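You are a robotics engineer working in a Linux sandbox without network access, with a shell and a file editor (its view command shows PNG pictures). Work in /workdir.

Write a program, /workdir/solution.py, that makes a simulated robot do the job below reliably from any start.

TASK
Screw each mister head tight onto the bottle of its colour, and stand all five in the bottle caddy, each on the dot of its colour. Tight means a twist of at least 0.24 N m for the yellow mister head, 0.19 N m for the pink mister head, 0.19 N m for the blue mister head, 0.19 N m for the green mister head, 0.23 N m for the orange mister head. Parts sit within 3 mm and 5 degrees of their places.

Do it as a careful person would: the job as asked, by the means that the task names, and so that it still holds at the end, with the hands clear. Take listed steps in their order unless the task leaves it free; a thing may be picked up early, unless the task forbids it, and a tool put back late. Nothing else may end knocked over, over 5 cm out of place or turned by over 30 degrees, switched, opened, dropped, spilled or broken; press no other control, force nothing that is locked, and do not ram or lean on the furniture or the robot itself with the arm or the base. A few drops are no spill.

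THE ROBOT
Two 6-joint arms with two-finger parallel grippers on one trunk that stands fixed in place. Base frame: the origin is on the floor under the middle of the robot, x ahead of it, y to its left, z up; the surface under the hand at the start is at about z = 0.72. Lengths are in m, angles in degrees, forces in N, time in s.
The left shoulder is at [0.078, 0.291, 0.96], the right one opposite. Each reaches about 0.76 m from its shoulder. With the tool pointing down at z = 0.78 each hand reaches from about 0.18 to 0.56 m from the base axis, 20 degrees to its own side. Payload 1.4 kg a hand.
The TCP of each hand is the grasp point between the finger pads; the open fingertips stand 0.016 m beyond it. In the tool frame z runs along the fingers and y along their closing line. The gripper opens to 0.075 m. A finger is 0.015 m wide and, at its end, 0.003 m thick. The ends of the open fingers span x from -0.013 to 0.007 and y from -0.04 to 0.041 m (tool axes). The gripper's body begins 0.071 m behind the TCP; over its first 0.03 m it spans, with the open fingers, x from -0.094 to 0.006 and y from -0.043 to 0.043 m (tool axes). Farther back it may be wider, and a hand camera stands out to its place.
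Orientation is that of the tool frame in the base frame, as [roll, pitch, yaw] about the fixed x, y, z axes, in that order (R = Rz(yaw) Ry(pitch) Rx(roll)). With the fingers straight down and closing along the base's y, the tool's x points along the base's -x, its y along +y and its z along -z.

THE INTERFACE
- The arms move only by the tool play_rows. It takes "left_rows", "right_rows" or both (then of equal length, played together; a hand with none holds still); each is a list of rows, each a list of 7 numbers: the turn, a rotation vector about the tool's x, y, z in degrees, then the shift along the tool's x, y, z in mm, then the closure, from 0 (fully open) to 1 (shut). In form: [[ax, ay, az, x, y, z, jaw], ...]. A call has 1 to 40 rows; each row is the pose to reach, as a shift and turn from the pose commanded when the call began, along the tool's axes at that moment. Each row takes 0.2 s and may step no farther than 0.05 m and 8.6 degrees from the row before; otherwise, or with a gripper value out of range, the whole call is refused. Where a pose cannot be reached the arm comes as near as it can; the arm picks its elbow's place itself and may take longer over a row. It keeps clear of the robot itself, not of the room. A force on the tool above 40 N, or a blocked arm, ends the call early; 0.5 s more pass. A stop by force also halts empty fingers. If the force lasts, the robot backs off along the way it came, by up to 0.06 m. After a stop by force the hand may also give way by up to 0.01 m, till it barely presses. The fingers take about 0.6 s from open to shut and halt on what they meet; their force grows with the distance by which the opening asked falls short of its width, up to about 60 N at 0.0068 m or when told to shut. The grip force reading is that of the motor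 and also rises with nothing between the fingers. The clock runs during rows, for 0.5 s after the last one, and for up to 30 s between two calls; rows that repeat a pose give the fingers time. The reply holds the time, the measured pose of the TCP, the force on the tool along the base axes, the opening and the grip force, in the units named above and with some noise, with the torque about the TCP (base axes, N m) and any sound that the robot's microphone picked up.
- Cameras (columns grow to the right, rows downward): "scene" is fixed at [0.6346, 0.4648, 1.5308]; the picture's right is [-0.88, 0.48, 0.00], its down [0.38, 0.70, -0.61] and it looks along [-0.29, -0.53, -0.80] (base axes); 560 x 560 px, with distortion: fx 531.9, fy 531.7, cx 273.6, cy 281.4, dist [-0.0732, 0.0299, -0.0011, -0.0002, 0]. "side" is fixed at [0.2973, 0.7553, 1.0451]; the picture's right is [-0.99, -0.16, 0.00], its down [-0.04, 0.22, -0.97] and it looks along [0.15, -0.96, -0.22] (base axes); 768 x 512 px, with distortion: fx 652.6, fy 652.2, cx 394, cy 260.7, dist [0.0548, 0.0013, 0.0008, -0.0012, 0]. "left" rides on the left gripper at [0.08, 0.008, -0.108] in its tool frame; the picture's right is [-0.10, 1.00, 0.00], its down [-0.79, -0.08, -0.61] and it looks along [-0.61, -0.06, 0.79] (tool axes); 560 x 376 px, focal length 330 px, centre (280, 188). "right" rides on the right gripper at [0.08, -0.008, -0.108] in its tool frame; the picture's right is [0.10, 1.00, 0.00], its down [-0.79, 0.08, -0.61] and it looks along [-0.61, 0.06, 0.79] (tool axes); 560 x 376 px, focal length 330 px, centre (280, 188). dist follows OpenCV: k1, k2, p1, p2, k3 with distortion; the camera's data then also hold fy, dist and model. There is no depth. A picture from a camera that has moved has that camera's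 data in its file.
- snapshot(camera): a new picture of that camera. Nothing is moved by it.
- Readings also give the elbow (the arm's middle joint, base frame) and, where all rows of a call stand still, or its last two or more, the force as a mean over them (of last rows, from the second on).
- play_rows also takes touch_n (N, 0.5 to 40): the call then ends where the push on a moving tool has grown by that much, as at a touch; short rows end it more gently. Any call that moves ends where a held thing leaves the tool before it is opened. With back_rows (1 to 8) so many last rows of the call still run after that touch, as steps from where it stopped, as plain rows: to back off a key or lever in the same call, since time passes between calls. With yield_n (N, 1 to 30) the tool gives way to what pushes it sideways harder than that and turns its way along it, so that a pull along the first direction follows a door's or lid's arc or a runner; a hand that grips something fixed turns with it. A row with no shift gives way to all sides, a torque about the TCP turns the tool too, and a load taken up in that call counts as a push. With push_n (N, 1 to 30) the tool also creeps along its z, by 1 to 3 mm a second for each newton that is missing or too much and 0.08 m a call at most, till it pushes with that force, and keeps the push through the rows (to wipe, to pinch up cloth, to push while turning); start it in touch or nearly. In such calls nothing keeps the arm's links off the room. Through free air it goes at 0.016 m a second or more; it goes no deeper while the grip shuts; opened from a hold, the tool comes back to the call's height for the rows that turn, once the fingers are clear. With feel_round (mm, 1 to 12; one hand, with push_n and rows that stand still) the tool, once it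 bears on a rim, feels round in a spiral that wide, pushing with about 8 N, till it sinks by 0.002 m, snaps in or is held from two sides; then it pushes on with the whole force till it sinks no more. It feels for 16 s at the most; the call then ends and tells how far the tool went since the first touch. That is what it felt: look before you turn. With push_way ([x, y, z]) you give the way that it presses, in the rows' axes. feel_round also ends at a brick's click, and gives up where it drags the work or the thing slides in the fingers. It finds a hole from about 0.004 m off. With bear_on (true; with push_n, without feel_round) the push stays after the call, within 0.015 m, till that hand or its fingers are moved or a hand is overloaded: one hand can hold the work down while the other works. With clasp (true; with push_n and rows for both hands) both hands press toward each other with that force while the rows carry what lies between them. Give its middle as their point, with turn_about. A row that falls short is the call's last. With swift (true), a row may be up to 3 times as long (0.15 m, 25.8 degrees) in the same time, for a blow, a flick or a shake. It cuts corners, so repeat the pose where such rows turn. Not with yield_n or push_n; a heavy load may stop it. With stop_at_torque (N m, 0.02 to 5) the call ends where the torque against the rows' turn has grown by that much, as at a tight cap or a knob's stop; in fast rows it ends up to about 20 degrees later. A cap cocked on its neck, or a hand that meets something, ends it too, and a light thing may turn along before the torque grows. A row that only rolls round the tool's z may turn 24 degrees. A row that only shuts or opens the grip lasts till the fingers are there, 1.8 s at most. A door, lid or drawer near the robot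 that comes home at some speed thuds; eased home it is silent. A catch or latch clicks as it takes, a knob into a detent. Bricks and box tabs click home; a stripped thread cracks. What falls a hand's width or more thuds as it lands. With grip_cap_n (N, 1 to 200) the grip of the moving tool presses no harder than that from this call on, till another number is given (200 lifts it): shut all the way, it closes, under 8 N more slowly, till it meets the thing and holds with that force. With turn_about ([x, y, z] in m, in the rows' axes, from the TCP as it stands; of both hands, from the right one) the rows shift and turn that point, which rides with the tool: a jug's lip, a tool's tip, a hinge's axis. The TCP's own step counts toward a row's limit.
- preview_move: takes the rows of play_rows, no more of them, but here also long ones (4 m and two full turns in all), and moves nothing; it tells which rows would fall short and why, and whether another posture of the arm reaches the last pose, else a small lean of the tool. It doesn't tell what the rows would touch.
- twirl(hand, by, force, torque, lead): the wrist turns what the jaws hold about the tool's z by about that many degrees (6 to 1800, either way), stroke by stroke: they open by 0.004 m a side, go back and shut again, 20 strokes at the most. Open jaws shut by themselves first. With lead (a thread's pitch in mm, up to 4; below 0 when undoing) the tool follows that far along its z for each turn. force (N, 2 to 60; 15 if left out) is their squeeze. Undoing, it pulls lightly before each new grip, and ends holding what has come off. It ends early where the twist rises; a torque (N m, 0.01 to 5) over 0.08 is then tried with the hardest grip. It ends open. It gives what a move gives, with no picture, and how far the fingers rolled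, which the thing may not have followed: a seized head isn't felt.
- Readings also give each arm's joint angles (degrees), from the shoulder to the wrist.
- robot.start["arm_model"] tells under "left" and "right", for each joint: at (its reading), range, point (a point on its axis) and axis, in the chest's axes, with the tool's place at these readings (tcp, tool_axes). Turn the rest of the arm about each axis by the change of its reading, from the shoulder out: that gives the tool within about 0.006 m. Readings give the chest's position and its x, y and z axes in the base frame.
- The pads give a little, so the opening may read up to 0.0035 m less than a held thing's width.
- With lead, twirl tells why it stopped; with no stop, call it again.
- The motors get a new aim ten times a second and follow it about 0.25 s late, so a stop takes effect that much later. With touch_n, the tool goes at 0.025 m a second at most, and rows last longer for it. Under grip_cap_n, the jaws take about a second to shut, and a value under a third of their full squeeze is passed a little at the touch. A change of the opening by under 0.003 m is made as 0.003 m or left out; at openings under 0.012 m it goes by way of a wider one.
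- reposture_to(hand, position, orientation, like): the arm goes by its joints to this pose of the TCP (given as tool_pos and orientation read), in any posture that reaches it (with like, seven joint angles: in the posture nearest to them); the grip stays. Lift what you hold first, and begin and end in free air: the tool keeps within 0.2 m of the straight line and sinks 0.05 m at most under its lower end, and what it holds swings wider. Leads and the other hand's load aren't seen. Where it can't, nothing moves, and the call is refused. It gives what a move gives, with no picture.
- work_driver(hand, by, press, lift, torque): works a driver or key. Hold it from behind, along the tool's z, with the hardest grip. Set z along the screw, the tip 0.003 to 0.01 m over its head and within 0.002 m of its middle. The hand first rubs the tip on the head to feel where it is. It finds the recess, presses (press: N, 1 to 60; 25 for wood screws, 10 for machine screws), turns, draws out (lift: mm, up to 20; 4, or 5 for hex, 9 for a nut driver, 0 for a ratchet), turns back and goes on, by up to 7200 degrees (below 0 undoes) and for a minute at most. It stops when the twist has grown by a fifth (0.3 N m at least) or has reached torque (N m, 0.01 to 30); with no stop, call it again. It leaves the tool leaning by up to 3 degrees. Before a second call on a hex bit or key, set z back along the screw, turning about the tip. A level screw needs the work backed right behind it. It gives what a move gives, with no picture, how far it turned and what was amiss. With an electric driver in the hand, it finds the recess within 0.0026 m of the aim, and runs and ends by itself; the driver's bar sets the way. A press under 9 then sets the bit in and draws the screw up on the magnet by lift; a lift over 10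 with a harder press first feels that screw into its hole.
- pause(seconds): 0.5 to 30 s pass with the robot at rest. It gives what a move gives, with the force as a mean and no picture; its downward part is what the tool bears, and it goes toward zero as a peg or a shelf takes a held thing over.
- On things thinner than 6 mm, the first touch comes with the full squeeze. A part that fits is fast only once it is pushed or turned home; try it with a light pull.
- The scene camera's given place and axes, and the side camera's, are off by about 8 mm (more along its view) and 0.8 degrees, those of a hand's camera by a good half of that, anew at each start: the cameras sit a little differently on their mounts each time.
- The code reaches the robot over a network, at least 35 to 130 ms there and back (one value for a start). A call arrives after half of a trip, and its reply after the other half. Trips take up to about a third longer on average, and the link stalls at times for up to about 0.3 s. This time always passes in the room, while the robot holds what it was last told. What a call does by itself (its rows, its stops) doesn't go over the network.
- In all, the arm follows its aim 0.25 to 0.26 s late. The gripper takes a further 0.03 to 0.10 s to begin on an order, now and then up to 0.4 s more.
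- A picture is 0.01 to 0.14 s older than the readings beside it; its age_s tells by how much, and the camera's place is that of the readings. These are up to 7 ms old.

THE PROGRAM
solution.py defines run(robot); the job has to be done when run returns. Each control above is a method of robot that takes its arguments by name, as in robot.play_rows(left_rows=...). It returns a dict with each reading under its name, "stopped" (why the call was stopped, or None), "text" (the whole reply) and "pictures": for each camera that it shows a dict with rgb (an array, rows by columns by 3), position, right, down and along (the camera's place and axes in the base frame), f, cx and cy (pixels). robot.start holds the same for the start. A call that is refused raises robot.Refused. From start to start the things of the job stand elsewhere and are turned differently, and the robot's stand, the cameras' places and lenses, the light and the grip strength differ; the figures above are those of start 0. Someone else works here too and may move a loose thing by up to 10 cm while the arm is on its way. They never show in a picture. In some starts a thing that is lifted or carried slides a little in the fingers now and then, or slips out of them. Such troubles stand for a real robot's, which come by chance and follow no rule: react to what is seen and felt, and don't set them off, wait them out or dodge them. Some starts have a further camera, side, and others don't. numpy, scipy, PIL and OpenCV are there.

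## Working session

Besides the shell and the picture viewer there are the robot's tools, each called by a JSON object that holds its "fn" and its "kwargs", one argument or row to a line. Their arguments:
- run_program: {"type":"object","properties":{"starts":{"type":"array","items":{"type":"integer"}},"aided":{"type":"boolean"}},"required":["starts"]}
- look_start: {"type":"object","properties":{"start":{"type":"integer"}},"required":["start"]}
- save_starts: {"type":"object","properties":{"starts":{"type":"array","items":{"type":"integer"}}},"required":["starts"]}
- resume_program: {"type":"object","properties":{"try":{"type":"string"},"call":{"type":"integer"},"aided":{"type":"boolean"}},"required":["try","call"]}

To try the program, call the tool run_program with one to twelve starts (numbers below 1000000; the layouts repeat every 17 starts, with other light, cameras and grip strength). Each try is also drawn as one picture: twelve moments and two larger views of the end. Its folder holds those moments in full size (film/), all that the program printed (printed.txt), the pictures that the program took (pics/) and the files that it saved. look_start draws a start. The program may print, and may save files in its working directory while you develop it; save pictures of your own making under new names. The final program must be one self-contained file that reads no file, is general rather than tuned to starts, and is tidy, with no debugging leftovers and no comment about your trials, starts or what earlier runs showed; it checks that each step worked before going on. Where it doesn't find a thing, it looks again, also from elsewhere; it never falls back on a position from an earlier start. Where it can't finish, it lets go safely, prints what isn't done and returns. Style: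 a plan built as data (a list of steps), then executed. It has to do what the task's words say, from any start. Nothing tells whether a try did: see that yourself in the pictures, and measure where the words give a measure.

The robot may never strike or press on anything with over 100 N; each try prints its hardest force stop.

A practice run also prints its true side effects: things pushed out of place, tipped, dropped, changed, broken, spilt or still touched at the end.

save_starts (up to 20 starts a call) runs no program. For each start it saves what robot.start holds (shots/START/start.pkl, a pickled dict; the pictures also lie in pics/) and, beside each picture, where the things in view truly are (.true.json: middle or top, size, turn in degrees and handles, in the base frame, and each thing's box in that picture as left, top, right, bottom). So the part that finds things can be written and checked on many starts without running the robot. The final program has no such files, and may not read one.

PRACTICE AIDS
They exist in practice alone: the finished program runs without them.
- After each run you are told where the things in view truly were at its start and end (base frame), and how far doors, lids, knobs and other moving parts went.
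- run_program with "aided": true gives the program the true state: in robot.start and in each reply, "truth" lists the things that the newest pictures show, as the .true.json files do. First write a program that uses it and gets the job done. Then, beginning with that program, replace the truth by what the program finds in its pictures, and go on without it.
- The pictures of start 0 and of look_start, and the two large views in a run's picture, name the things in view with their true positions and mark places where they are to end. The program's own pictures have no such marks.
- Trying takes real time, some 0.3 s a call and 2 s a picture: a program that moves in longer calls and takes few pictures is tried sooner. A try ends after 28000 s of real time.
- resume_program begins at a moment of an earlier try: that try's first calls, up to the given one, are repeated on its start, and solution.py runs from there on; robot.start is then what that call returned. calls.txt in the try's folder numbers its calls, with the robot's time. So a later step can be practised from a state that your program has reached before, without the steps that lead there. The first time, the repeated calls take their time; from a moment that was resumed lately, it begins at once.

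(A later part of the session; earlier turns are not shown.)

```bash
cd /workdir; cat src/f_carry.py src/g_job.py
```

```text
# ---------------------------------------------------------------- picking and placing

# Height of the grip on the thing, the opening before it, the squeeze, the width it should find, the first lift.
Grasp = namedtuple("Grasp", "height opening force width lift")
GRASPS = {"bottle": Grasp(0.08, 0.06, 40, 0.031, 0.045),
          "head": Grasp(0.0405, 0.042, 60, 0.018, 0.09),
          "mister": Grasp(COLLAR_TIGHT + 0.0405, 0.042, 60, 0.018, 0.045)}
BACK_OFF = 0.055
GUARD = 18    # N of push that end a move toward a thing

Carry = namedtuple("Carry", "cost arm grip source twist goal")


def grips_on(thing, pitches):
    """Poses of the tool in the thing's frame, and a small cost for each."""
    headings = np.arange(0, 360, 20) if thing.kind == "bottle" else (0, 180)
    heading, pitch = (a.ravel() for a in np.meshgrid(headings, pitches))
    height = GRASPS[thing.kind].height - (0.0001 * abs(pitch) if thing.kind == "bottle" else 0)
    return shift(z=height) @ pointing(heading, pitch), 0.005 * abs(pitch)


def visit_costs(arm, thing, poses, grips, twists=(0,)):
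    """What it costs to lift the thing from each pose, or to set it down there: [pose, grip, twist]."""
    grasp, shares = GRASPS[thing.kind], np.array([0.3, 0.65, 1])
    raised = poses[:, None, None] @ shift(z=grasp.lift * shares) @ turn(Z, np.outer(twists, shares))
    carried = arm.strain(raised[:, None] @ grips[:, None, None], grasp.width, [thing]).max(-1)
    backed_off = (poses[:, None] @ grips)[:, :, None] @ shift(z=[0, -BACK_OFF / 2, -BACK_OFF])
    empty = arm.strain(backed_off, grasp.opening, [thing]).max(-1)
    nozzle = thing.shape.balls[thing.shape.balls[:, 0] > 0.022]
    swing = crowding(arm.world.room_for(placed_balls(raised, nozzle), [thing])).max(-1)
    return carried + empty[..., None] + swing[:, None] + 0.002 * np.abs(twists)


def plan_carry(arms, thing, goals, dislike=None, sources=None, source_costs=0.0, pitches=(0, 10, 20, 30, 40, 50, -15)):
    """The best arm and grip to take the thing from one of the sources to one of the goals.

    Without sources it starts from where it is, and in the grip it is in if it is held.
    The shutting fingers may spin a head a little in its stand, and it may be twisted as it is lifted.
    dislike(goal, grip) adds to the cost.
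    """
    held = sources is None and thing.holder
    twists = (0, 25, -25, 50, -50) if thing.kind == "head" else (0,)
    if sources is None:
        spins = np.array([0, 15, -15] if thing.kind == "head" and not held else [0])
        sources, source_costs = thing.pose @ turn(Z, spins), 0.02 * abs(spins)
    carries = []
    for arm in [thing.holder] if held else [arm for arm in arms if arm.load in (None, thing)]:
        grips, costs = (arm.grip[None], np.zeros(1)) if held else grips_on(thing, pitches)
        picks = np.zeros((1, 1, 1)) if held else visit_costs(arm, thing, sources, grips, twists)
        picks = picks + np.reshape(source_costs, (-1, 1, 1)) + costs[:, None]
        best = np.argsort(picks.min((0, 2)))[:16]
        picks, grips = picks[:, best], grips[best]
        places = visit_costs(arm, thing, goals, grips)[..., 0] + (dislike(goals[:, None], grips) if dislike else 0)
        totals = picks.min((0, 2)) + places.min(0)
        k = totals.argmin()
        source, twist = np.unravel_index(picks[:, k].argmin(), (len(picks), picks.shape[2]))
        carries.append(Carry(totals[k], arm, grips[k], sources[source], twists[twist], goals[places[:, k].argmin()]))
    return min(carries, key=lambda carry: carry.cost, default=Carry(math.inf, *[None] * 5))


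def has_moved(thing, before):
    turned = 0 if thing.kind == "bottle" else abs(wrap(yaw_of(thing.pose) - yaw_of(before)))
    return norm(thing.xy - before[:2, 3]) > 0.012 or turned > 15


def grasp(world, thing, plan):
    """Looks at the thing from close by and shuts a hand on it; plan() gives the carry, which is returned."""
    for _ in range(5):
        carry, before = plan(), thing.pose
        if carry.cost > TOO_COSTLY:
            raise Trouble(f"no way to carry {thing} was found")
        if thing.holder:
            return carry
        arm, how, spin = carry.arm, GRASPS[thing.kind], inv(before) @ carry.source
        arm.other.park()
        arm.travel(carry.source @ carry.grip @ shift(z=-BACK_OFF))
        arm.open(how.opening)
        if thing not in world.look(arm, wanted=[thing]):
            world.search(thing)
        elif not has_moved(thing, before):
            goal = thing.pose @ spin @ carry.grip
            arm.line(goal @ shift(z=-0.04), goal, stride=0.01, touch_n=GUARD)
            arm.settle(goal)
            arm.shut(how.force)
            if abs(arm.opening - how.width) < 0.004:
                thing.pose = thing.taken_from = thing.pose @ spin
                arm.hold(thing)
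                return carry
            arm.open(max(how.opening, min(OPEN, arm.opening + 0.01)))
            arm.line(goal @ shift(z=-BACK_OFF))
    raise Trouble(f"{thing} could not be grasped")


def pick_up(world, thing, plan):
    """Grasps and lifts the thing, unless it is held already."""
    held = thing.holder
    carry = grasp(world, thing, plan)
    if not held:
        lifted = thing.pose @ shift(z=GRASPS[thing.kind].lift) @ turn(Z, carry.twist)
        carry.arm.line(lifted @ carry.arm.grip, stride=0.012)
    return carry


def hover(arm, goal):
    arm.other.park()
    arm.travel((goal + GRASPS[arm.load.kind].lift * UP) @ arm.grip)


def lower(arm, goal):
    """Sets the load down on the goal, which is just below it."""
    arm.line((goal + 0.003 * UP) @ arm.grip, stride=0.01)
    arm.settle((goal + 0.003 * UP) @ arm.grip)
    arm.line((goal - 0.0005 * UP) @ arm.grip, stride=0.002)


def let_go(arm, height):
    """Opens the hand and backs away from a load that stands at this height."""
    thing = arm.release()
    thing.pose = standing(thing.xy, yaw_of(thing.pose), height)
    arm.open(GRASPS[thing.kind].opening)
    arm.line(arm.pose() @ shift(z=-BACK_OFF), stride=0.012)


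def set_down(world, arm, goal):
    """Stands the load on the table and sees that it stays standing."""
    thing = arm.load
    hover(arm, goal)
    world.look(arm)
    lower(arm, goal)
    let_go(arm, TABLE)
    if thing not in world.look(arm, wanted=[thing]):
        world.search(thing)


def line_up(world, arm, support, goal, stages):
    """Lowers the load toward goal(), a pose on the support, correcting it by both cameras.

    Each stage gives a height over the goal and how far off the load may be there.
    """
    thing, before = arm.load, support.pose
    tried = [(arm.pose() @ arm.mount)[:3, 2]]

    def tool(height):
        return (goal() + height * UP) @ arm.grip

    def watch():
        passing = [tool(height) for height in np.linspace(0, stages[0][0], 3)] + [tool(0) @ shift(z=-BACK_OFF)]
        tried.append(arm.other.watch(goal()[:3, 3] + [0, 0, 0.04], tried, [support], passing))

    watch()
    for height, tolerance in stages:
        if abs(arm.pose() - tool(height))[2, 3] > 0.008:
            arm.line(tool(height + 0.004), stride=0.01)
        for _ in range(6):
            arm.settle(tool(height), 0.6 * tolerance)
            seen = world.look(arm, arm.other, wanted=[support])
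            if has_moved(support, before):
                raise Trouble(f"{support} has been moved")
            error = step_between(thing.pose, goal() + height * UP)
            if not seen >= {thing, support}:
                watch()
            elif norm(error[:2]) < tolerance and abs(error[2]) < 0.002 and norm(error[3:5]) < 2:
                break
        else:
            raise Trouble(f"{thing} could not be lined up with {support}")


# ---------------------------------------------------------------- the job

THREAD_PITCH = 0.004
STROKE = np.arange(140, -51, -10)    # headings of the right hand while it turns a head on the table
THREAD_HOLDS = 170                   # turn after which a bottle can be lifted by its head
TRIAL_LIFT = 0.03
ALL_YAWS = np.arange(-180, 180, 15)

# Where a mister is tightened: tilted so that the left hand holds it from the side and the right has a long stroke.
IN_AIR = make_pose([0.388, -0.054, 0.975], Rotation.from_rotvec([31, -35, 0], degrees=True)) @ shift(z=-0.037)
AIR_STROKE = np.arange(136, -65, -5)
SIDE_GRIP = shift(z=0.019) @ pointing(-94, 90)
SPARE_TORQUE = 0.25
ON_DOT = 0.0022


def spot_costs(world, thing, spots):
    """What it costs to screw a head on at each of these places."""
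    ignore = [thing, world.things.get(("head", thing.colour))]
    height = COLLAR_RESTING + GRASPS["head"].height
    tools = standing(spots.T)[:, None] @ shift(z=height) @ pointing(STROKE[::3])
    footprint = np.c_[spots, np.full((len(spots), 2), (TABLE + 0.06, 0.03))][:, None]
    return (world.right.strain(tools, GRASPS["head"].opening, ignore).max(-1)
            + crowding(world.room_for(footprint - [0, 0, 0.03, 0.03], [thing]) - 0.042))


def work_spot(world, thing):
    """A free place on the table, no nearer to its edge than the things stood."""
    spots = np.array(list(itertools.product(world.near_edge + np.arange(0, 0.2, 0.01), np.arange(-0.1, 0.12, 0.01))))
    return spots[(spot_costs(world, thing, spots) + 0.3 * abs(spots[:, 1])).argmin()]


def survey(world, _):
    if world.near_edge is None:
        world.survey()


def bring_bottle(world, colour):
    bottle = world.things.get(("bottle", colour))
    if ("mister", colour) in world.things or world.seated(colour):
        return
    if not bottle.holder and spot_costs(world, bottle, bottle.xy[None])[0] < 0.5:
        return
    carry = pick_up(world, bottle, lambda: plan_carry(world.arms, bottle, standing(work_spot(world, bottle), ALL_YAWS)))
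    set_down(world, carry.arm, carry.goal)


def seat_head(world, colour):
    if ("mister", colour) in world.things or world.seated(colour):
        return
    bottle, head = world.things["bottle", colour], world.things["head", colour]

    def seat(yaw):
        return standing(bottle.xy, yaw, TABLE + COLLAR_RESTING)

    def regrasps(goal, grip):
        lost = (STROKE[0] + 5 - yaw_of(goal @ grip @ DOWN)) % 360
        return 0.25 * (lost > 25) + 0.4 * (lost % 180 > 25)

    carry = pick_up(world, head, lambda: plan_carry([world.right], head, seat(STROKE[0] + ALL_YAWS), regrasps))
    arm, yaw = carry.arm, yaw_of(carry.goal)
    hover(arm, seat(yaw))
    line_up(world, arm, bottle, lambda: seat(yaw), [(0.085, 0.002), (0.015, 0.0018)])
    lower(arm, seat(yaw) - 0.001 * UP)
    world.look(arm, arm.other, wanted=[bottle])
    if not world.seated(colour):
        raise Trouble(f"{head} does not sit on its bottle")


def stroke_plan(world, head):
    """The upright grip on a seated head that leaves the right hand the longest stroke."""
    grips, _ = grips_on(head, [0])
    grip = min(grips, key=lambda grip: (STROKE[0] + 8 - yaw_of(head.pose @ grip @ DOWN)) % 360)
    cost = world.right.strain(head.pose @ grip @ shift(z=[0, -BACK_OFF]), GRASPS["head"].opening, [head]).max()
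    return Carry(cost, world.right, grip, head.pose, 0, head.pose)


def bottle_hangs_on(world, bottle, head, hanging):
    """Whether the left camera sees the bottle's band at the pose `hanging` rather than on the table."""
    tried, tool = [], world.right.pose()
    for _ in range(4):
        tried.append(world.left.watch(hanging[:3, 3] + [0, 0, 0.03], tried, [bottle], [tool, tool - TRIAL_LIFT * UP]))
        view = world.left.view()
        view.develop()
        mask = view.open_for(bottle, world.things.values())
        came, stayed = (match(view, bottle.shape, pose, bottle.colour, mask, 8)[0] or 0
                        for pose in (hanging, standing(head.xy)))
        print("   lift check", came, stayed)
        if abs(came - stayed) > 0.3:
            break
    return came > stayed


def start_thread(world, colour):
    """Turns the head while pressing it down; the bottle stays behind by its friction on the table."""
    if ("mister", colour) in world.things:
        return
    bottle, head, arm = world.things["bottle", colour], world.things["head", colour], world.right
    arm.other.park()
    for _ in range(4):
        heading = yaw_of(arm.pose() @ DOWN)
        if head.holder and (tilt_of(arm.pose() @ DOWN) > 6 or heading < STROKE[-1] + 30):
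            let_go(arm, head.pose[2, 3])
        grasp(world, head, lambda: stroke_plan(world, head))
        degrees = min(yaw_of(arm.pose() @ DOWN) - STROKE[-1], THREAD_HOLDS + 30 - head.turned)
        if degrees > 5:
            arm.follow(np.array([arm.pose()] * 3), push_n=10)
            arm.turn_about(standing(head.xy), -degrees, push_n=10)
            head.turned += degrees
        if head.turned >= THREAD_HOLDS:
            break
    arm.line(arm.pose() + TRIAL_LIFT * UP, stride=0.008)
    bottle.pose = standing(head.xy)
    raised = head.pose @ shift(z=-COLLAR_RESTING + 0.0015)
    if not bottle_hangs_on(world, bottle, head, raised):
        head.turned = 0
        lower(arm, standing(bottle.xy, yaw_of(head.pose), TABLE + COLLAR_RESTING))
        raise Trouble(f"the thread of {head} has not caught")
    del world.things["bottle", colour], world.things["head", colour]
    mister = world.add(Thing("mister", colour, mister_shape(colour, COLLAR_RESTING - 0.0015), raised))
    mister.turned = arm.release().turned
    arm.hold(mister)


def twist_felt(world, mister):
    """The lesser of the torques about the mister's axis that the two hands feel."""
    axis = mister.pose[:3, 2]
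    return min(axis @ world.right.reading("moment"), -axis @ world.left.reading("moment"))


def tighten(world, colour):
    mister, left, right = world.things["mister", colour], world.left, world.right
    if mister.tight:
        return
    pick_up(world, mister, lambda: plan_carry([right], mister, mister.pose[None], pitches=[0]))
    left.park()
    left.open()
    for stroke in range(4):
        flip = yaw_of(right.grip @ DOWN)
        tools = IN_AIR @ turn(Z, AIR_STROKE - flip) @ right.grip
        tools = tools[right.margin(right.joints(tools)) > 3]
        if stroke == 0:
            right.travel(tools[0])
            left.travel(IN_AIR @ SIDE_GRIP @ shift(z=-0.07))
        else:
            back = yaw_of(inv(mister.pose) @ tools[0] @ inv(right.grip)) % 360
            right.turn_about(mister.pose, back)
            right.line(tools[0])
        if mister not in world.look(left, right):
            raise Trouble(f"{mister} is not seen in the hand")
        goal = mister.pose @ turn(Z, -yaw_of(inv(IN_AIR) @ mister.pose)) @ SIDE_GRIP
        left.line(goal, stride=0.012)
        left.settle(goal)
        left.shut(60)
        if abs(left.opening - 0.054) > 0.006:
            raise Trouble(f"the left hand missed {mister}")
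        degrees, before = 5 * (len(tools) - 1) - 15, mister.pose
        stopped = right.turn_about(mister.pose, -degrees, -THREAD_PITCH * degrees / 360, stop_at_torque=0.35)
        mister.turned += -yaw_of(inv(before) @ mister.pose) % 360
        print("   stroke", mister.turned, twist_felt(world, mister))
        for _ in range(16 if stopped else 0):
            right.turn_about(mister.pose, -3, hold=2)
            print("   proof", mister.pose[:3, 2] @ right.reading("moment"), mister.pose[:3, 2] @ left.reading("moment"))
            mister.tight = twist_felt(world, mister) > TIGHT[colour] + SPARE_TORQUE
            if mister.tight or right.margin(right.joints()) < 1:
                break
        left.open()
        left.line(left.pose() @ shift(z=-0.07))
        if mister.tight:
            break
    else:
        raise Trouble(f"{mister} does not come tight")
    head = mister.pose @ shift(z=COLLAR_RESTING - 0.0015)
    mister.shape, mister.pose = mister_shape(colour, COLLAR_TIGHT), head @ shift(z=-COLLAR_TIGHT)
    right.hold(mister)
    left.park()


def dot(world, colour, yaw=0.0):
    return standing(apply(world.caddy.pose, np.array([[*world.cells[colour], 0]]))[0], yaw, TABLE + CADDY_FLOOR)


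def off_dot(world, mister):
    return norm(mister.xy - dot(world, mister.colour)[:2, 3])


def stand_in_caddy(world, colour):
    mister = world.things["mister", colour]
    if mister.placed:
        return
    others = np.array([dot(world, other)[:2, 3] for other in TIGHT if other != colour])

    def in_the_way(goal, _):
        return crowding(norm((goal @ shift(x=0.045))[..., None, :2, 3] - others, axis=-1).min(-1) - 0.04)

    def plan(**options):
        return plan_carry(world.arms, mister, dot(world, colour, ALL_YAWS), in_the_way, **options)

    if mister.holder and plan().cost > 0.6:
        spots = standing(work_spot(world, mister), ALL_YAWS)
        regrasp = plan(sources=spots, source_costs=visit_costs(mister.holder, mister, spots, mister.holder.grip[None]))
        if regrasp.cost < plan().cost:
            set_down(world, mister.holder, regrasp.source)
    carry = pick_up(world, mister, plan)
    arm, yaw = carry.arm, yaw_of(carry.goal)
    hover(arm, carry.goal)
    line_up(world, arm, world.caddy, lambda: dot(world, colour, yaw), [(0.045, 0.002), (0.0012, 0.0014)])
    let_go(arm, TABLE + CADDY_FLOOR)
    mister.support = world.caddy
    if not world.look(arm, arm.other, wanted=[mister, world.caddy]) >= {mister, world.caddy}:
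        world.search(mister, world.caddy)
    print("   off dot", off_dot(world, mister))
    mister.placed = off_dot(world, mister) < ON_DOT
    if not mister.placed:
        raise Trouble(f"{mister} stands {1000 * off_dot(world, mister):.1f} mm off its dot")


def inspect(world, _):
    """Looks at each mister in the caddy once more, since the hands have worked next to it."""
    unchecked, tried = {thing for thing in world.things.values() if thing.placed}, []
    for arm in world.arms * 2:
        if unchecked:
            arm.other.park()
            arm.open()
            middle = np.mean([mister.pose[:3, 3] for mister in unchecked], 0)
            tried.append(arm.watch(middle + [0, 0, 0.05], tried, [world.caddy, *unchecked]))
            seen = world.look(arm, wanted=[world.caddy, *unchecked])
            unchecked -= {mister for mister in seen if world.caddy in seen and mister in unchecked
                          and off_dot(world, mister) < ON_DOT + 0.0004}
    for mister in unchecked:
        mister.placed = False
    if unchecked:
        raise Trouble(", ".join(f"{mister} is not seen on its dot" for mister in unchecked))


def clear_hands(world, _):
    for arm in world.arms:
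        arm.park()


Step = namedtuple("Step", "action colour")
PLAN = [Step(survey, None),
        *(Step(action, colour) for colour in TIGHT
          for action in (bring_bottle, seat_head, start_thread, tighten, stand_in_caddy)),
        Step(inspect, None),
        Step(clear_hands, None)]
ATTEMPTS = 6


def get_clear(world):
    """After a trouble: empty hands open and back off, and a low load is lifted straight up."""
    for arm in sorted(world.arms, key=lambda arm: bool(arm.load)):
        if not arm.load:
            if arm.jaw == 1:
                arm.open(np.clip(arm.opening + 0.02, GRASPS["head"].opening, OPEN))
            if arm.clearance(arm.joints()) < 0.008:
                arm.line(arm.pose() @ shift(z=-BACK_OFF), stride=0.01)
        elif arm.clearance(arm.joints()) < 0.004 and tilt_of(arm.load.pose) < 15:
            floor = TABLE + (COLLAR_RESTING if arm.load.kind == "head" else CADDY_FLOOR)
            arm.line(arm.pose() + max(0, floor + GRASPS[arm.load.kind].lift - arm.load.pose[2, 3]) * UP, stride=0.01)


def put_away(world, arm):
    """Frees a hand: a head goes back to where it came from, anything else to a free place on the table."""
    thing = arm.load
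    with contextlib.suppress(Trouble):
        spots = standing(work_spot(world, thing), ALL_YAWS)
        hover(arm, thing.taken_from if thing.kind == "head" else plan_carry([arm], thing, spots).goal)
    with contextlib.suppress(Trouble):
        lowest = placed_balls(thing.pose, thing.shape.balls) @ [0, 0, 1, -1]
        arm.line(arm.pose() + (TABLE - lowest.min()) * UP, stride=0.008, touch_n=6)
    with contextlib.suppress(Trouble):
        if arm.load:
            let_go(arm, thing.pose[2, 3])


def execute(world, plan):
    """Does the steps in turn. After a trouble it begins again, and each step skips what is done already.

    A colour, or another step, that keeps failing is given up.
    """
    troubles, index = Counter(), 0
    while index < len(plan) and troubles[survey] < ATTEMPTS:
        action, colour = plan[index]
        index += 1
        try:
            if troubles[colour or action] < ATTEMPTS:
                action(world, colour)
        except Trouble as trouble:
            print(f"{action.__name__.replace('_', ' ')}: {trouble}")
            troubles[colour or action] += 1
            index = 0
            with contextlib.suppress(Trouble):
                get_clear(world)
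            for arm in world.arms:
                if arm.load and troubles[colour or action] == ATTEMPTS:
                    put_away(world, arm)


def run(robot):
    world = World(robot)
    execute(world, PLAN)
    for colour in TIGHT:
        mister = world.things.get(("mister", colour))
        if not (mister and mister.tight):
            print(f"Not done: the {colour} head is not screwed tight onto its bottle.")
        if not (mister and mister.placed):
            print(f"Not done: the {colour} mister does not stand on its dot.")
```

```bash
cd /workdir; cat tools/wrap.py tools/build.py tools/dev.py tools/fake3.py tools/sum.py tools/pic.py tools/calls.py
```

```text
import pickle as _pk, builtins as _bi, threading as _th, os as _os, traceback as _tb, time as _tm, sys as _sy, io as _io, base64 as _b64
np.set_printoptions(precision=3,suppress=True,linewidth=200,legacy='1.25')
_STATE=None
def print(*a):
    h,REC.head=REC.head,None
    if h: print(*h)
    with open('out.txt','a') as f: _bi.print(REC.n,*[round(x,4) if isinstance(x,float) else x for x in a],file=f)
class _Rec:
    def __init__(s,robot): s.robot=robot;s.start=robot.start;s.Refused=robot.Refused;s.n=0;s.f=open('rec.pkl','wb');_pk.dump(robot.start,s.f);s.truth={t['name']:t for t in robot.start.get('truth') or []};s.gauge=np.eye(4);s.live=0;s.head=None;s.odn=0
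    def __getattr__(s,name):
        def f(**k):
            r=getattr(s.robot,name)(**k);s.n+=1;_pk.dump((name,k,r),s.f);s.f.flush()
            if name=='snapshot': s.truth.update({t['name']:t for t in r.get('truth') or []})
            if r.get('stopped'): print('   stopped:',r['stopped'][:110])
            for l in r.get('text','').split('\n'):
                if 'sound' in l or 'heard' in l: print('   ',l[:120])
            return r
        return f
def _err(th):
    """believed minus true centre (mm), with the true tilt"""
    out=[]
    for kind in {'mister':('bottle','head')}.get(th.kind,(th.kind,)):
        t=REC.truth.get('bottle caddy' if kind=='caddy' else f'{th.colour} mister {kind}')
        if not t: return None
        c={'caddy':[0,0,.02],'bottle':[0,0,.0458],'head':[.012,0,-.0077+(th.kind=='mister')*(COLLAR_TIGHT if th.tight else .081)]}[kind]
        out.append((apply(th.pose,np.array([c]))[0],np.array(t['centre']),t))
    return out
_survey=World.survey
def _sv(w):
    _survey(w)
    P=[e[0] for e in map(_err,w.things.values()) if e]
    if len(P)>3:
        A,B=np.array([p[0][:2] for p in P]),np.array([p[1][:2] for p in P]);a,b=A-A.mean(0),B-B.mean(0)
        R=turn(Z,np.degrees(np.arctan2((a[:,0]*b[:,1]-a[:,1]*b[:,0]).sum(),(a*b).sum())));REC.gauge=shift(*B.mean(0))@R@shift(*-A.mean(0))
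        print('survey err',(norm(apply(REC.gauge,np.array([p[0] for p in P]))[:,:2]-B,axis=1)*1000).round(1))
    print('survey',len(w.things),*[(a.calibration*([1]*6+([1000]*3+[1]*3)*2)).round(1)[[3,4,5,6,7,8,12]] for a in w.arms])
World.survey=_sv
_look=World.look
def _lk(w,*arms,wanted=()):
    before={t:t.pose for t in w.things.values()}
    seen=_look(w,*arms,wanted=wanted);o=[]
    for t in w.things.values():
        d=step_between(before[t],t.pose)
        if t.holder or t in wanted or norm(d[:3])>.004:
            s=f"{(t.colour or '')[:2]}-{t.kind[0]}{'*' if t.holder else ''}"
            if t not in seen: o.append(s+' UNSEEN');continue
            s+=f" d{(d[:3]*1000).round(1)}"+(f" tilt {tilt_of(t.pose):.1f}" if t.kind!='caddy' else '')
            for b,c,tt in _err(t) or []: s+=f" e{((apply(REC.gauge,b[None])[0]-c)*1000).round(1)}"
            if _err(t) and t.kind!='caddy': s+=f" T{tt['tilt']}"
            o.append(s.replace('[ ','[').replace('  ',' ').replace('  ',' '))
    print('  ',_sy._getframe(1).f_code.co_name,''.join(a.name[0] for a in arms),' | '.join(o))
    return seen
World.look=_lk
_sic=stand_in_caddy
def _od(w,m):
    t,c=REC.truth.get(f'{m.colour} mister bottle'),REC.truth.get('bottle caddy')
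    if t and c and _sy._getframe(1).f_code.co_name=='stand_in_caddy' and getattr(REC,'odn')!=REC.n:
        REC.odn=REC.n;yaw=c['yaw']+180*(abs(wrap(c['yaw']-yaw_of(w.caddy.pose)))>90)
        print('   vec',*((m.xy-dot(w,m.colour)[:2,3])*1000).round(2),*((np.array(t['centre'][:2])-apply(standing(c['centre'],yaw),np.array([[*w.cells[m.colour],0]]))[0,:2])*1000).round(2))
    return _od0(w,m)
_od0,off_dot=off_dot,_od
_pu=pick_up
def pick_up(w,th,plan):
    held=th.holder;c=_pu(w,th,plan);T=c.goal@c.grip@DOWN
    print('   carry',c.arm.name,'held' if held else '',f'pitch {tilt_of(T):.0f} twist {c.twist} cost {c.cost:.2f} w {c.arm.opening} goal',c.goal[:2,3],f'heading {yaw_of(T):.0f}');return c
class _P(_pk.Pickler):
    def persistent_id(s,o):
        if o is REC: return 'REC'
        if isinstance(o,type) and o.__name__ in('World','Arm','Thing','Part','Shape'): return o.__name__
class _U(_pk.Unpickler):
    def persistent_load(s,p): return globals()[p]
if _STATE:
    def _init(w,robot):
        w0,REC.gauge,REC.truth=_U(_io.BytesIO(_b64.b64decode(_STATE[1]))).load();w.__dict__.update(w0.__dict__);REC.n=_STATE[2]
        for a in w.arms: a.world=w
    World.__init__=_init
def _wrap(i,step):
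    def action(w,c):
        if _STATE and i<_STATE[0] and not REC.live: return
        REC.live=1
        if i:
            with open(f'state_{REC.n}_{i}.pkl','wb') as f: _P(f).dump((w,REC.gauge,REC.truth))
        REC.head=('##',i,step.action.__name__,c,'t',w.reply['t']);n=REC.n
        step.action(w,c)
        if REC.n==n and i: _os.remove(f'state_{n}_{i}.pkl')
    action.__name__=step.action.__name__
    return step._replace(action=action)
PLAN=[_wrap(i,s) for i,s in enumerate(PLAN)];survey=PLAN[0].action
_run=run
def run(robot):
    global REC
    t=_th.Timer(2400,lambda:_os._exit(3));t.daemon=True;t.start()
    REC=_Rec(robot);t0=_tm.time()
    try: _run(REC)
    except Exception: print(_tb.format_exc()[-900:])
    finally: print('calls',REC.n,'real',round(_tm.time()-t0),'cpu',round(_tm.process_time()));t.cancel()
import sys,glob,base64,os
s=''.join(open(f).read() for f in sorted(glob.glob('/workdir/src/[a-z]_*.py')))
if sys.argv[1:]!=['final']:
    w=open('/workdir/tools/wrap.py').read()
    if sys.argv[1:]:
        f=glob.glob(f'/workdir/runs/{sys.argv[1]}*/state_*_{sys.argv[2]}.pkl');f=sorted(f,key=lambda x:int(x.split('_')[-2]))[int(sys.argv[3]) if sys.argv[3:] else 0];n=int(f.split('_')[-2])
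        w=w.replace('_STATE=None',f'_STATE=({sys.argv[2]},{base64.b64encode(open(f,"rb").read())!r},{n})');print('resume',f.split('/')[-2],'call',n)
    s+=w
compile(s,'solution','exec');open('/workdir/solution.py','w').write(s)
import os,sys,glob,pickle,time,json
os.environ['OMP_NUM_THREADS']=os.environ['OPENBLAS_NUM_THREADS']='1'
for _f in sorted(glob.glob('/workdir/src/[a-z]_*.py')): exec(compile(open(_f).read(),_f,'exec'))
cv2.setNumThreads(1)
np.set_printoptions(precision=4,suppress=True,linewidth=190)
def rundir(r): return glob.glob(f'/workdir/runs/{r}*')[0]
def records(r):
    f=open(rundir(r)+'/rec.pkl','rb');out=[]
    for _ in range(5000):
        try: out.append(pickle.load(f))
        except Exception: break
    return out[0],out[1:]
class End(BaseException): pass
class Replay:
    class Refused(Exception): pass
    def __init__(s,r,stop=None):
        s.start,s.rec=records(r);s.n=0;s.stop=stop;s.truth={t['name']:t for t in s.start.get('truth') or []}
    def __getattr__(s,name):
        def f(**k):
            if s.n>=len(s.rec) or s.n==s.stop: raise End('end')
            nm,a,r=s.rec[s.n];s.n+=1
            if nm!=name: raise End(f'mismatch at {s.n}: {nm} {name}')
            s.truth.update({t['name']:t for t in r.get('truth') or []})
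            return r
        return f
def grid(ims,n,path='/workdir/out/a.png',scale=1):
    ims=list(ims);h=max(i.shape[0] for i in ims);w=max(i.shape[1] for i in ims)
    ims=[cv2.copyMakeBorder(i,0,h-i.shape[0],0,w-i.shape[1],0) for i in ims]
    while len(ims)%n: ims.append(np.zeros_like(ims[0]))
    g=np.vstack([np.hstack(ims[i:i+n]) for i in range(0,len(ims),n)])
    if scale!=1: g=cv2.resize(g,None,fx=scale,fy=scale,interpolation=cv2.INTER_AREA if scale<1 else cv2.INTER_CUBIC)
    cv2.imwrite(path,g)
def bgr(rgb,t=None,gain=1.15):
    im=np.ascontiguousarray(np.clip(rgb[:,:,::-1]*gain,0,255).astype(np.uint8))
    if t is not None: cv2.putText(im,str(t),(5,368),0,.6,(0,255,255),2)
    return im
def overlay(view,things,t=None,fingers=False):
    im=bgr(view.rgb,t)
    for th in things:
        for p in th.shape.parts:
            if p.colour and view.shows(p,th.pose):
                for u in part_outline(view,p,th.pose)[:,3:5]: cv2.circle(im,tuple((u*16).astype(int)),12,(0,0,255),-1,cv2.LINE_AA,4)
    if fingers:
        m=view.open_to(np.array([0,0,-5.]));im[cv2.Canny((m*255).astype(np.uint8),50,100)>0]=(255,255,0)
    return im
def true_xy(truth,th):
    t=truth.get('bottle caddy' if th.kind=='caddy' else f'{th.colour} mister '+('head' if th.kind=='head' else 'bottle'))
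    if t is None: return np.full(2,np.nan),np.nan
    c=np.array(t['centre'][:2]);y=t['yaw']
    if th.kind=='head': c=c+turn(Z,y)[:2,0]*.012;y+=180
    return c,y
class _U(pickle.Unpickler):
    def persistent_load(s,p): return None if p=='REC' else globals()[p]
def state(run,call,off=0):
    """world saved before a step at this call, with a robot that replays the record from there"""
    f=sorted(glob.glob(rundir(run)+f'/state_{call}_*.pkl'))[-1]
    w,gauge,truth=_U(open(f,'rb')).load();w.robot=Replay(run);w.robot.n=call-off;w.robot.truth=truth;w.gauge=gauge
    return w
def advance(w,to,off=0):
    """feed the recorded readings up to (not including) call `to`"""
    while w.robot.n<to-1-off:
        nm,k,r=w.robot.rec[w.robot.n]
        if nm=='snapshot': w.robot.snapshot(**k)
        else: w.call(nm,**k)
exec(open('/workdir/tools/dev.py').read())
import builtins,traceback
V='-v' in sys.argv
def print(*a):
    if V: builtins.print(*a)
class Fake:
    class Refused(Exception): pass
    def __init__(s,k):
        s.start=pickle.load(open(f'/workdir/shots/{k}/start.pkl','rb'));s.r=dict(s.start);s.n=0;s.rows=0;s.truth={};s.tw=0
        for f in glob.glob(f'/workdir/shots/{k}/pics/*.true.json'): s.truth.update({t['name']:t for t in json.load(open(f))['things']})
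    def play_rows(s,**k):
        s.r=dict(s.r);s.n+=1;s.r['stopped']=None
        for h in('left','right'):
            if h+'_rows' in k:
                rows=np.array(k[h+'_rows'],float);assert len(rows)<=40;s.rows+=len(rows)
                Rs=Rotation.from_rotvec(np.vstack([[0,0,0],rows[:,:3]]),degrees=True);d=(Rs[:-1].inv()*Rs[1:]).as_rotvec(degrees=True)
                assert norm(d,axis=1).max()<8.6,d
                assert norm(np.diff(np.vstack([[0,0,0],rows[:,3:6]]),axis=0),axis=1).max()<50
                w=rows[-1];R=Rotation.from_euler('xyz',s.r[h+'_orientation'],degrees=True)
                s.r[h+'_tool_pos']=list(np.array(s.r[h+'_tool_pos'])+R.apply(w[3:6])/1000);s.r[h+'_orientation']=list((R*Rotation.from_rotvec(np.radians(w[:3]))).as_euler('xyz',degrees=True))
                s.r[h+'_gripper_width']=.075*(1-w[6])
                if w[6]==1:
                    a=getattr(s.w,h);t=min((t for t in s.w.things.values() if t.kind!='caddy'),key=lambda t:norm((t.pose@shift(z=GRASPS[t.kind].height))[:3,3]-a.pose()[:3,3]))
                    s.r[h+'_gripper_width']=.054 if t.holder is a.other else GRASPS[t.kind].width
        if 'stop_at_torque' in k:
            s.tw+=1
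            if s.tw%3==0: s.r['stopped']='torque'
        return s.r
def look(s,*arms,wanted=()): s.robot.pics=getattr(s.robot,'pics',0)+len(arms);return set(s.things.values())
World.look=look
class FV:
    def develop(s): pass
    def open_for(s,*a): pass
Arm.view=lambda s:FV()
match=lambda view,shape,pose,*a:(100*pose[2,3],)
twist_felt=lambda *a:1
def survey_(w):
    w.cells={'green':CELLS[3],'orange':CELLS[5],'yellow':CELLS[0],'pink':CELLS[1],'blue':CELLS[2]}
    for th in [Thing('caddy',None,caddy_shape(w.cells),None)]+[t for c in TIGHT for t in(Thing('bottle',c,bottle_shape(c),None),Thing('head',c,head_shape(c),None,PERCHED))]:
        xy,yaw=true_xy(w.robot.truth,th);assert np.isfinite(xy).all(),str(th);th.pose=standing(xy,yaw,TABLE+COLLAR_IN_STAND*(th.kind=='head'));w.add(th)
    w.fixed_blocks=TRUNK;w.posts=np.array([t.xy for t in w.things.values() if t.kind=='head']);w.near_edge=min(t.xy[0] for t in w.things.values())-.005
    g=np.random.default_rng(w.robot.k)
    for a in w.arms:
        c=np.zeros(18);c[3:6]=g.uniform(-5,5,3);c[12]=.0039*c[3];a.calibrate(c)
World.survey=survey_
_pu=pick_up
def pick_up(w,th,plan):
    held=th.holder;c=_pu(w,th,plan);T=c.goal@c.grip@DOWN
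    LOG.append(f'{th.kind[0]}{c.arm.name[0].upper()}{"*" if held else ""}{tilt_of(T):.0f}/{c.twist}:{c.cost:.1f}');print(th,LOG[-1],c.goal[:2,3],yaw_of(c.goal),yaw_of(T));return c
_fo=Arm.follow
def follow(s,poses,*a,**k):
    q=s.joints(poses);m=s.margin(q).min();c=s.clearance(q).min() if sys._getframe(1).f_code.co_name=='travel' else 1
    if m<1 or c<.001: LOG.append(f'[{sys._getframe(2).f_code.co_name} m{m:.0f} c{c*1000:.0f}]')
    _fo(s,poses,*a,**k)
Arm.follow=follow
for k in [int(a) for a in sys.argv[1:] if a!='-v']:
    f=Fake(k);f.k=k;w=World(f);f.w=w;LOG=[];t0=time.time()
    try:
        for st in PLAN:
            if st.action is bring_bottle: LOG.append('\n    ')
            st.action(w,st.colour)
    except Exception as e: LOG.append(traceback.format_exc()[-600:])
    builtins.print(k,'calls',f.n,'rows',f.rows,'pics',getattr(f,'pics',0),'cpu',round(time.time()-t0),*LOG)
# sum.py RUN : short summary of each try
import sys,glob,re,collections
import numpy as np
for d in sorted(glob.glob(f'/workdir/runs/{sys.argv[1]}*')):
    L=open(d+'/out.txt').read().split('\n');print('=====',d.split('/')[-1],L[-2])
    step='';n=0;un=collections.Counter()
    for l in L[:-2]:
        o=None
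        if '##' in l: step=' '.join(l.split()[2:5]);continue
        if re.match(r'\d+ [a-zA-Z]',l) and 'survey 11' not in l and 'survey err' not in l or 'sound' in l or 'heard' in l or 'Error' in l or ('stopped' in l and 'torque grew' not in l): o=l[:130]
        for s in l.split('|'):
            m=re.search(r'(\S+) UNSEEN',s)
            if m: un[m[1]]+=1
            m=re.search(r'(\S+) d\[([^\]]*)\]',s)
            if m and np.linalg.norm([float(x) for x in re.findall(r'-?\d+\.?\d*',m[2])])>(6 if '*' in m[1] else 11): o=(o or l.split()[0])+' JUMP '+' '.join(s.split())[:130]
        if o:
            n+=1
            if n<=int(sys.argv[2] if sys.argv[2:] else 6): print(f'[{step}]',o)
    print('  strokes',*[round(float(l.split()[2])) for l in L if ' stroke ' in l],'off',*[round(1000*float(l.split()[3]),1) for l in L if 'off dot' in l],'lift',*['/'.join(f'{float(x):.1f}' for x in l.split()[3:5]) for l in L if 'lift check' in l],dict(un) or '',f'+{n}')
# pic.py RUN OFFSET n n n : pictures of these calls
exec(open('/workdir/tools/dev.py').read())
st,R=records(sys.argv[1]);off=int(sys.argv[2]);ims=[]
for n in map(int,sys.argv[3:]):
    nm,k,r=R[n-1-off];assert nm=='snapshot',(n,nm)
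    ims.append(bgr(r['pictures'][k['camera']]['rgb'],n))
grid(ims,min(2,len(ims)) if len(ims)<5 else 3,scale=1 if len(ims)<5 else .75)
exec(open('/workdir/tools/dev.py').read())
st,R=records(sys.argv[1]);off=int(sys.argv[4]) if sys.argv[4:] else 0
for i in range(int(sys.argv[2]),min(len(R)+off,int(sys.argv[3]))+1):
    n,k,r=R[i-1-off]
    if n=='snapshot': print(i,'snap',k['camera'],[(t['name'].replace('mister ',''),t['centre'],t['yaw'],t['tilt']) for t in r.get('truth') or [] if sys.argv[5:] and sys.argv[5] in t['name']]);continue
    h='left' if 'left_rows' in k else 'right';rows=k.get(h+'_rows',[[0]*7])
    print(i,h[0],len(rows),np.round(rows[-1],1),{a:b for a,b in k.items() if 'rows' not in a} or '','->',(np.array(r[h+'_tool_pos'])*1000).round(1),r[h+'_orientation'],'F',r[h+'_contact_force'],'M',r[h+'_moment'],'w',r[h+'_gripper_width'],(r['stopped'] or '')[:60])
```

```bash
cd /workdir; for r in 018_start202 018_start203 018_start204 018_start208; do echo == $r; grep -n -B3 -A8 "left the tool" runs/$r/out.txt | cut -c1-220 | head -60; done
```

```text
== 018_start202
113-369 ## 17 seat_head green t 669.6
114-369    grasp r gr-h d[1.4 -0.1 0.3] tilt 0.4 e[1.3 -1.1 0.4] T0
115-375    carry right  pitch 0 twist 0 cost 0.08 w 0.018 goal [0.296 0.   ] heading 140
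116:376    stopped: stopped in row 11 (right hand): the held thing left the tool; the commanded pose is now the measured one
117-376 seat head: the green head slipped out of the right hand
118-382 ## 16 bring_bottle green t 694.2
119-382    grasp r gr-b d[-0. -0.5 -0. ] tilt 0.0 e[-0.4 -0.9 -0.2] T0
120-386    carry right  pitch 0 twist 0 cost 0.00 w 0.0309 goal [ 0.297 -0.   ] heading 135
121-388    set_down r gr-b* d[1. 1.1 0.4] tilt 0.4 e[-0.4 -0.7 0.6] T0
122-394    set_down r gr-b d[-0.8 0.2 -0. ] tilt 0.0 e[-0.1 -0.6 -0.2] T0
123-398 ## 17 seat_head green t 719.9
124-398    grasp r gr-h UNSEEN
== 018_start203
155-450    set_down l or-b d[-0. 0.2 0. ] tilt 0.0 e[-0.2 -0.3 -0.2] T0
156-453 ## 22 seat_head orange t 827.3
157-453    grasp r or-h d[0.1 -1.1 0.1] tilt 0.7 e[0.1 -0.7 0.3] T0
158:457    stopped: stopped in row 5 (right hand): the held thing left the tool; the commanded pose is now the measured one
159-457 seat head: the orange head slipped out of the right hand
160-462 ## 21 bring_bottle orange t 846.3
161-462    grasp r or-b d[-0.7 -0.5 -0. ] tilt 0.0 e[-0.9 -0.8 -0.2] T0
162-465    carry right  pitch 0 twist 0 cost 0.00 w 0.03 goal [ 0.298 -0.   ] heading 140
163-467    set_down r or-b* d[-1.4 0.1 0.8] tilt 0.4 e[-0.3 0.1 0.6] T0
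164-473    set_down r or-b d[-0.3 -0.7 0. ] tilt 0.0 e[-0.7 -0.4 -0.2] T0
165-476 ## 22 seat_head orange t 869.5
166-476    grasp r or-h d[-0.7 -0.1 -53.5] tilt 0.5 e[-0. -0.1 -0. ] T0
== 018_start204
141-435    off dot 0.0008
142-439 ## 21 bring_bottle orange t 779.7
143-439    grasp l or-b d[-1. 0.3 -0. ] tilt 0.0 e[-0.9 0.7 -0.2] T0
144:442    stopped: stopped in row 5 (left hand): the held thing left the tool; the commanded pose is now the measured one
145-442 bring bottle: the orange bottle slipped out of the left hand
146-447 ## 21 bring_bottle orange t 800.4
147-447    grasp l or-b UNSEEN
148-449    watch left 0.89 -30 56 -50 0.25
149-450    search l or-b d[-0.5 4.3 -41.7] tilt 0.0 e[-1.3 3.9 -0.2] T0
150-453    grasp l or-b d[0.5 -2.9 -0. ] tilt 0.0 e[-0.8 1. -0.2] T0
151-457    carry left  pitch 0 twist 0 cost 0.00 w 0.0301 goal [ 0.272 -0.   ] heading -0
152:458    stopped: stopped in row 4 (left hand): the held thing left the tool; the commanded pose is now the measured one
153-458 bring bottle: the orange bottle slipped out of the left hand
154-463 ## 21 bring_bottle orange t 827.2
155-463    grasp l or-b UNSEEN
156-465    watch left 0.89 -30 56 -50 0.25
157-466    search l or-b UNSEEN
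158-470    watch right 1.22 105 56 -50 0.25
159-471    search r or-b UNSEEN
160-474    watch left 1.31 30 56 -50 0.25
== 018_start208
4-36 ## 1 bring_bottle yellow t 46.7
5-36    grasp l ye-b d[-0.1 -0.5 -0. ] tilt 0.0 e[-0.2 0. -0.2] T0
6-40    carry left  pitch 0 twist 0 cost 0.00 w 0.0304 goal [ 0.269 -0.   ] heading 25
7:41    stopped: stopped in row 5 (left hand): the held thing left the tool; the commanded pose is now the measured one
8-41 bring bottle: the yellow bottle slipped out of the left hand
9-46 ## 1 bring_bottle yellow t 98.4
10-46    grasp l ye-b UNSEEN
11-48    watch left 0.93 -45 56 -50 0.25
12-49    search l ye-b UNSEEN
13-52    watch right 1.15 75 44 50 0.25
14-53    search r ye-b UNSEEN
15-56    watch left 1.23 -105 56 0 0.25
```

```bash
cd /workdir; ls runs/018_start204 runs/018_start204/film | head -50; cat runs/018_start204/printed.txt | tail -20
```

```text
runs/018_start204:
calls.txt
film
film.png
out.txt
pics
printed.txt
rec.pkl
solution.py
state_100_5.pkl
state_131_6.pkl
state_148_7.pkl
state_177_8.pkl
state_184_9.pkl
state_202_10.pkl
state_240_11.pkl
state_255_12.pkl
state_275_13.pkl
state_288_14.pkl
state_320_15.pkl
state_32_1.pkl
state_336_16.pkl
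state_354_17.pkl
state_378_18.pkl
state_385_19.pkl
state_403_20.pkl
state_435_21.pkl
state_444_21.pkl
state_460_21.pkl
state_487_21.pkl
state_49_2.pkl
state_515_21.pkl
state_543_21.pkl
state_571_26.pkl
state_575_27.pkl
state_71_3.pkl
state_78_4.pkl

runs/018_start204/film:
00_0s.png
01_40s.png
02_97s.png
03_146s.png
04_206s.png
05_262s.png
06_372s.png
07_459s.png
08_633s.png
09_868s.png
10_964s.png
```

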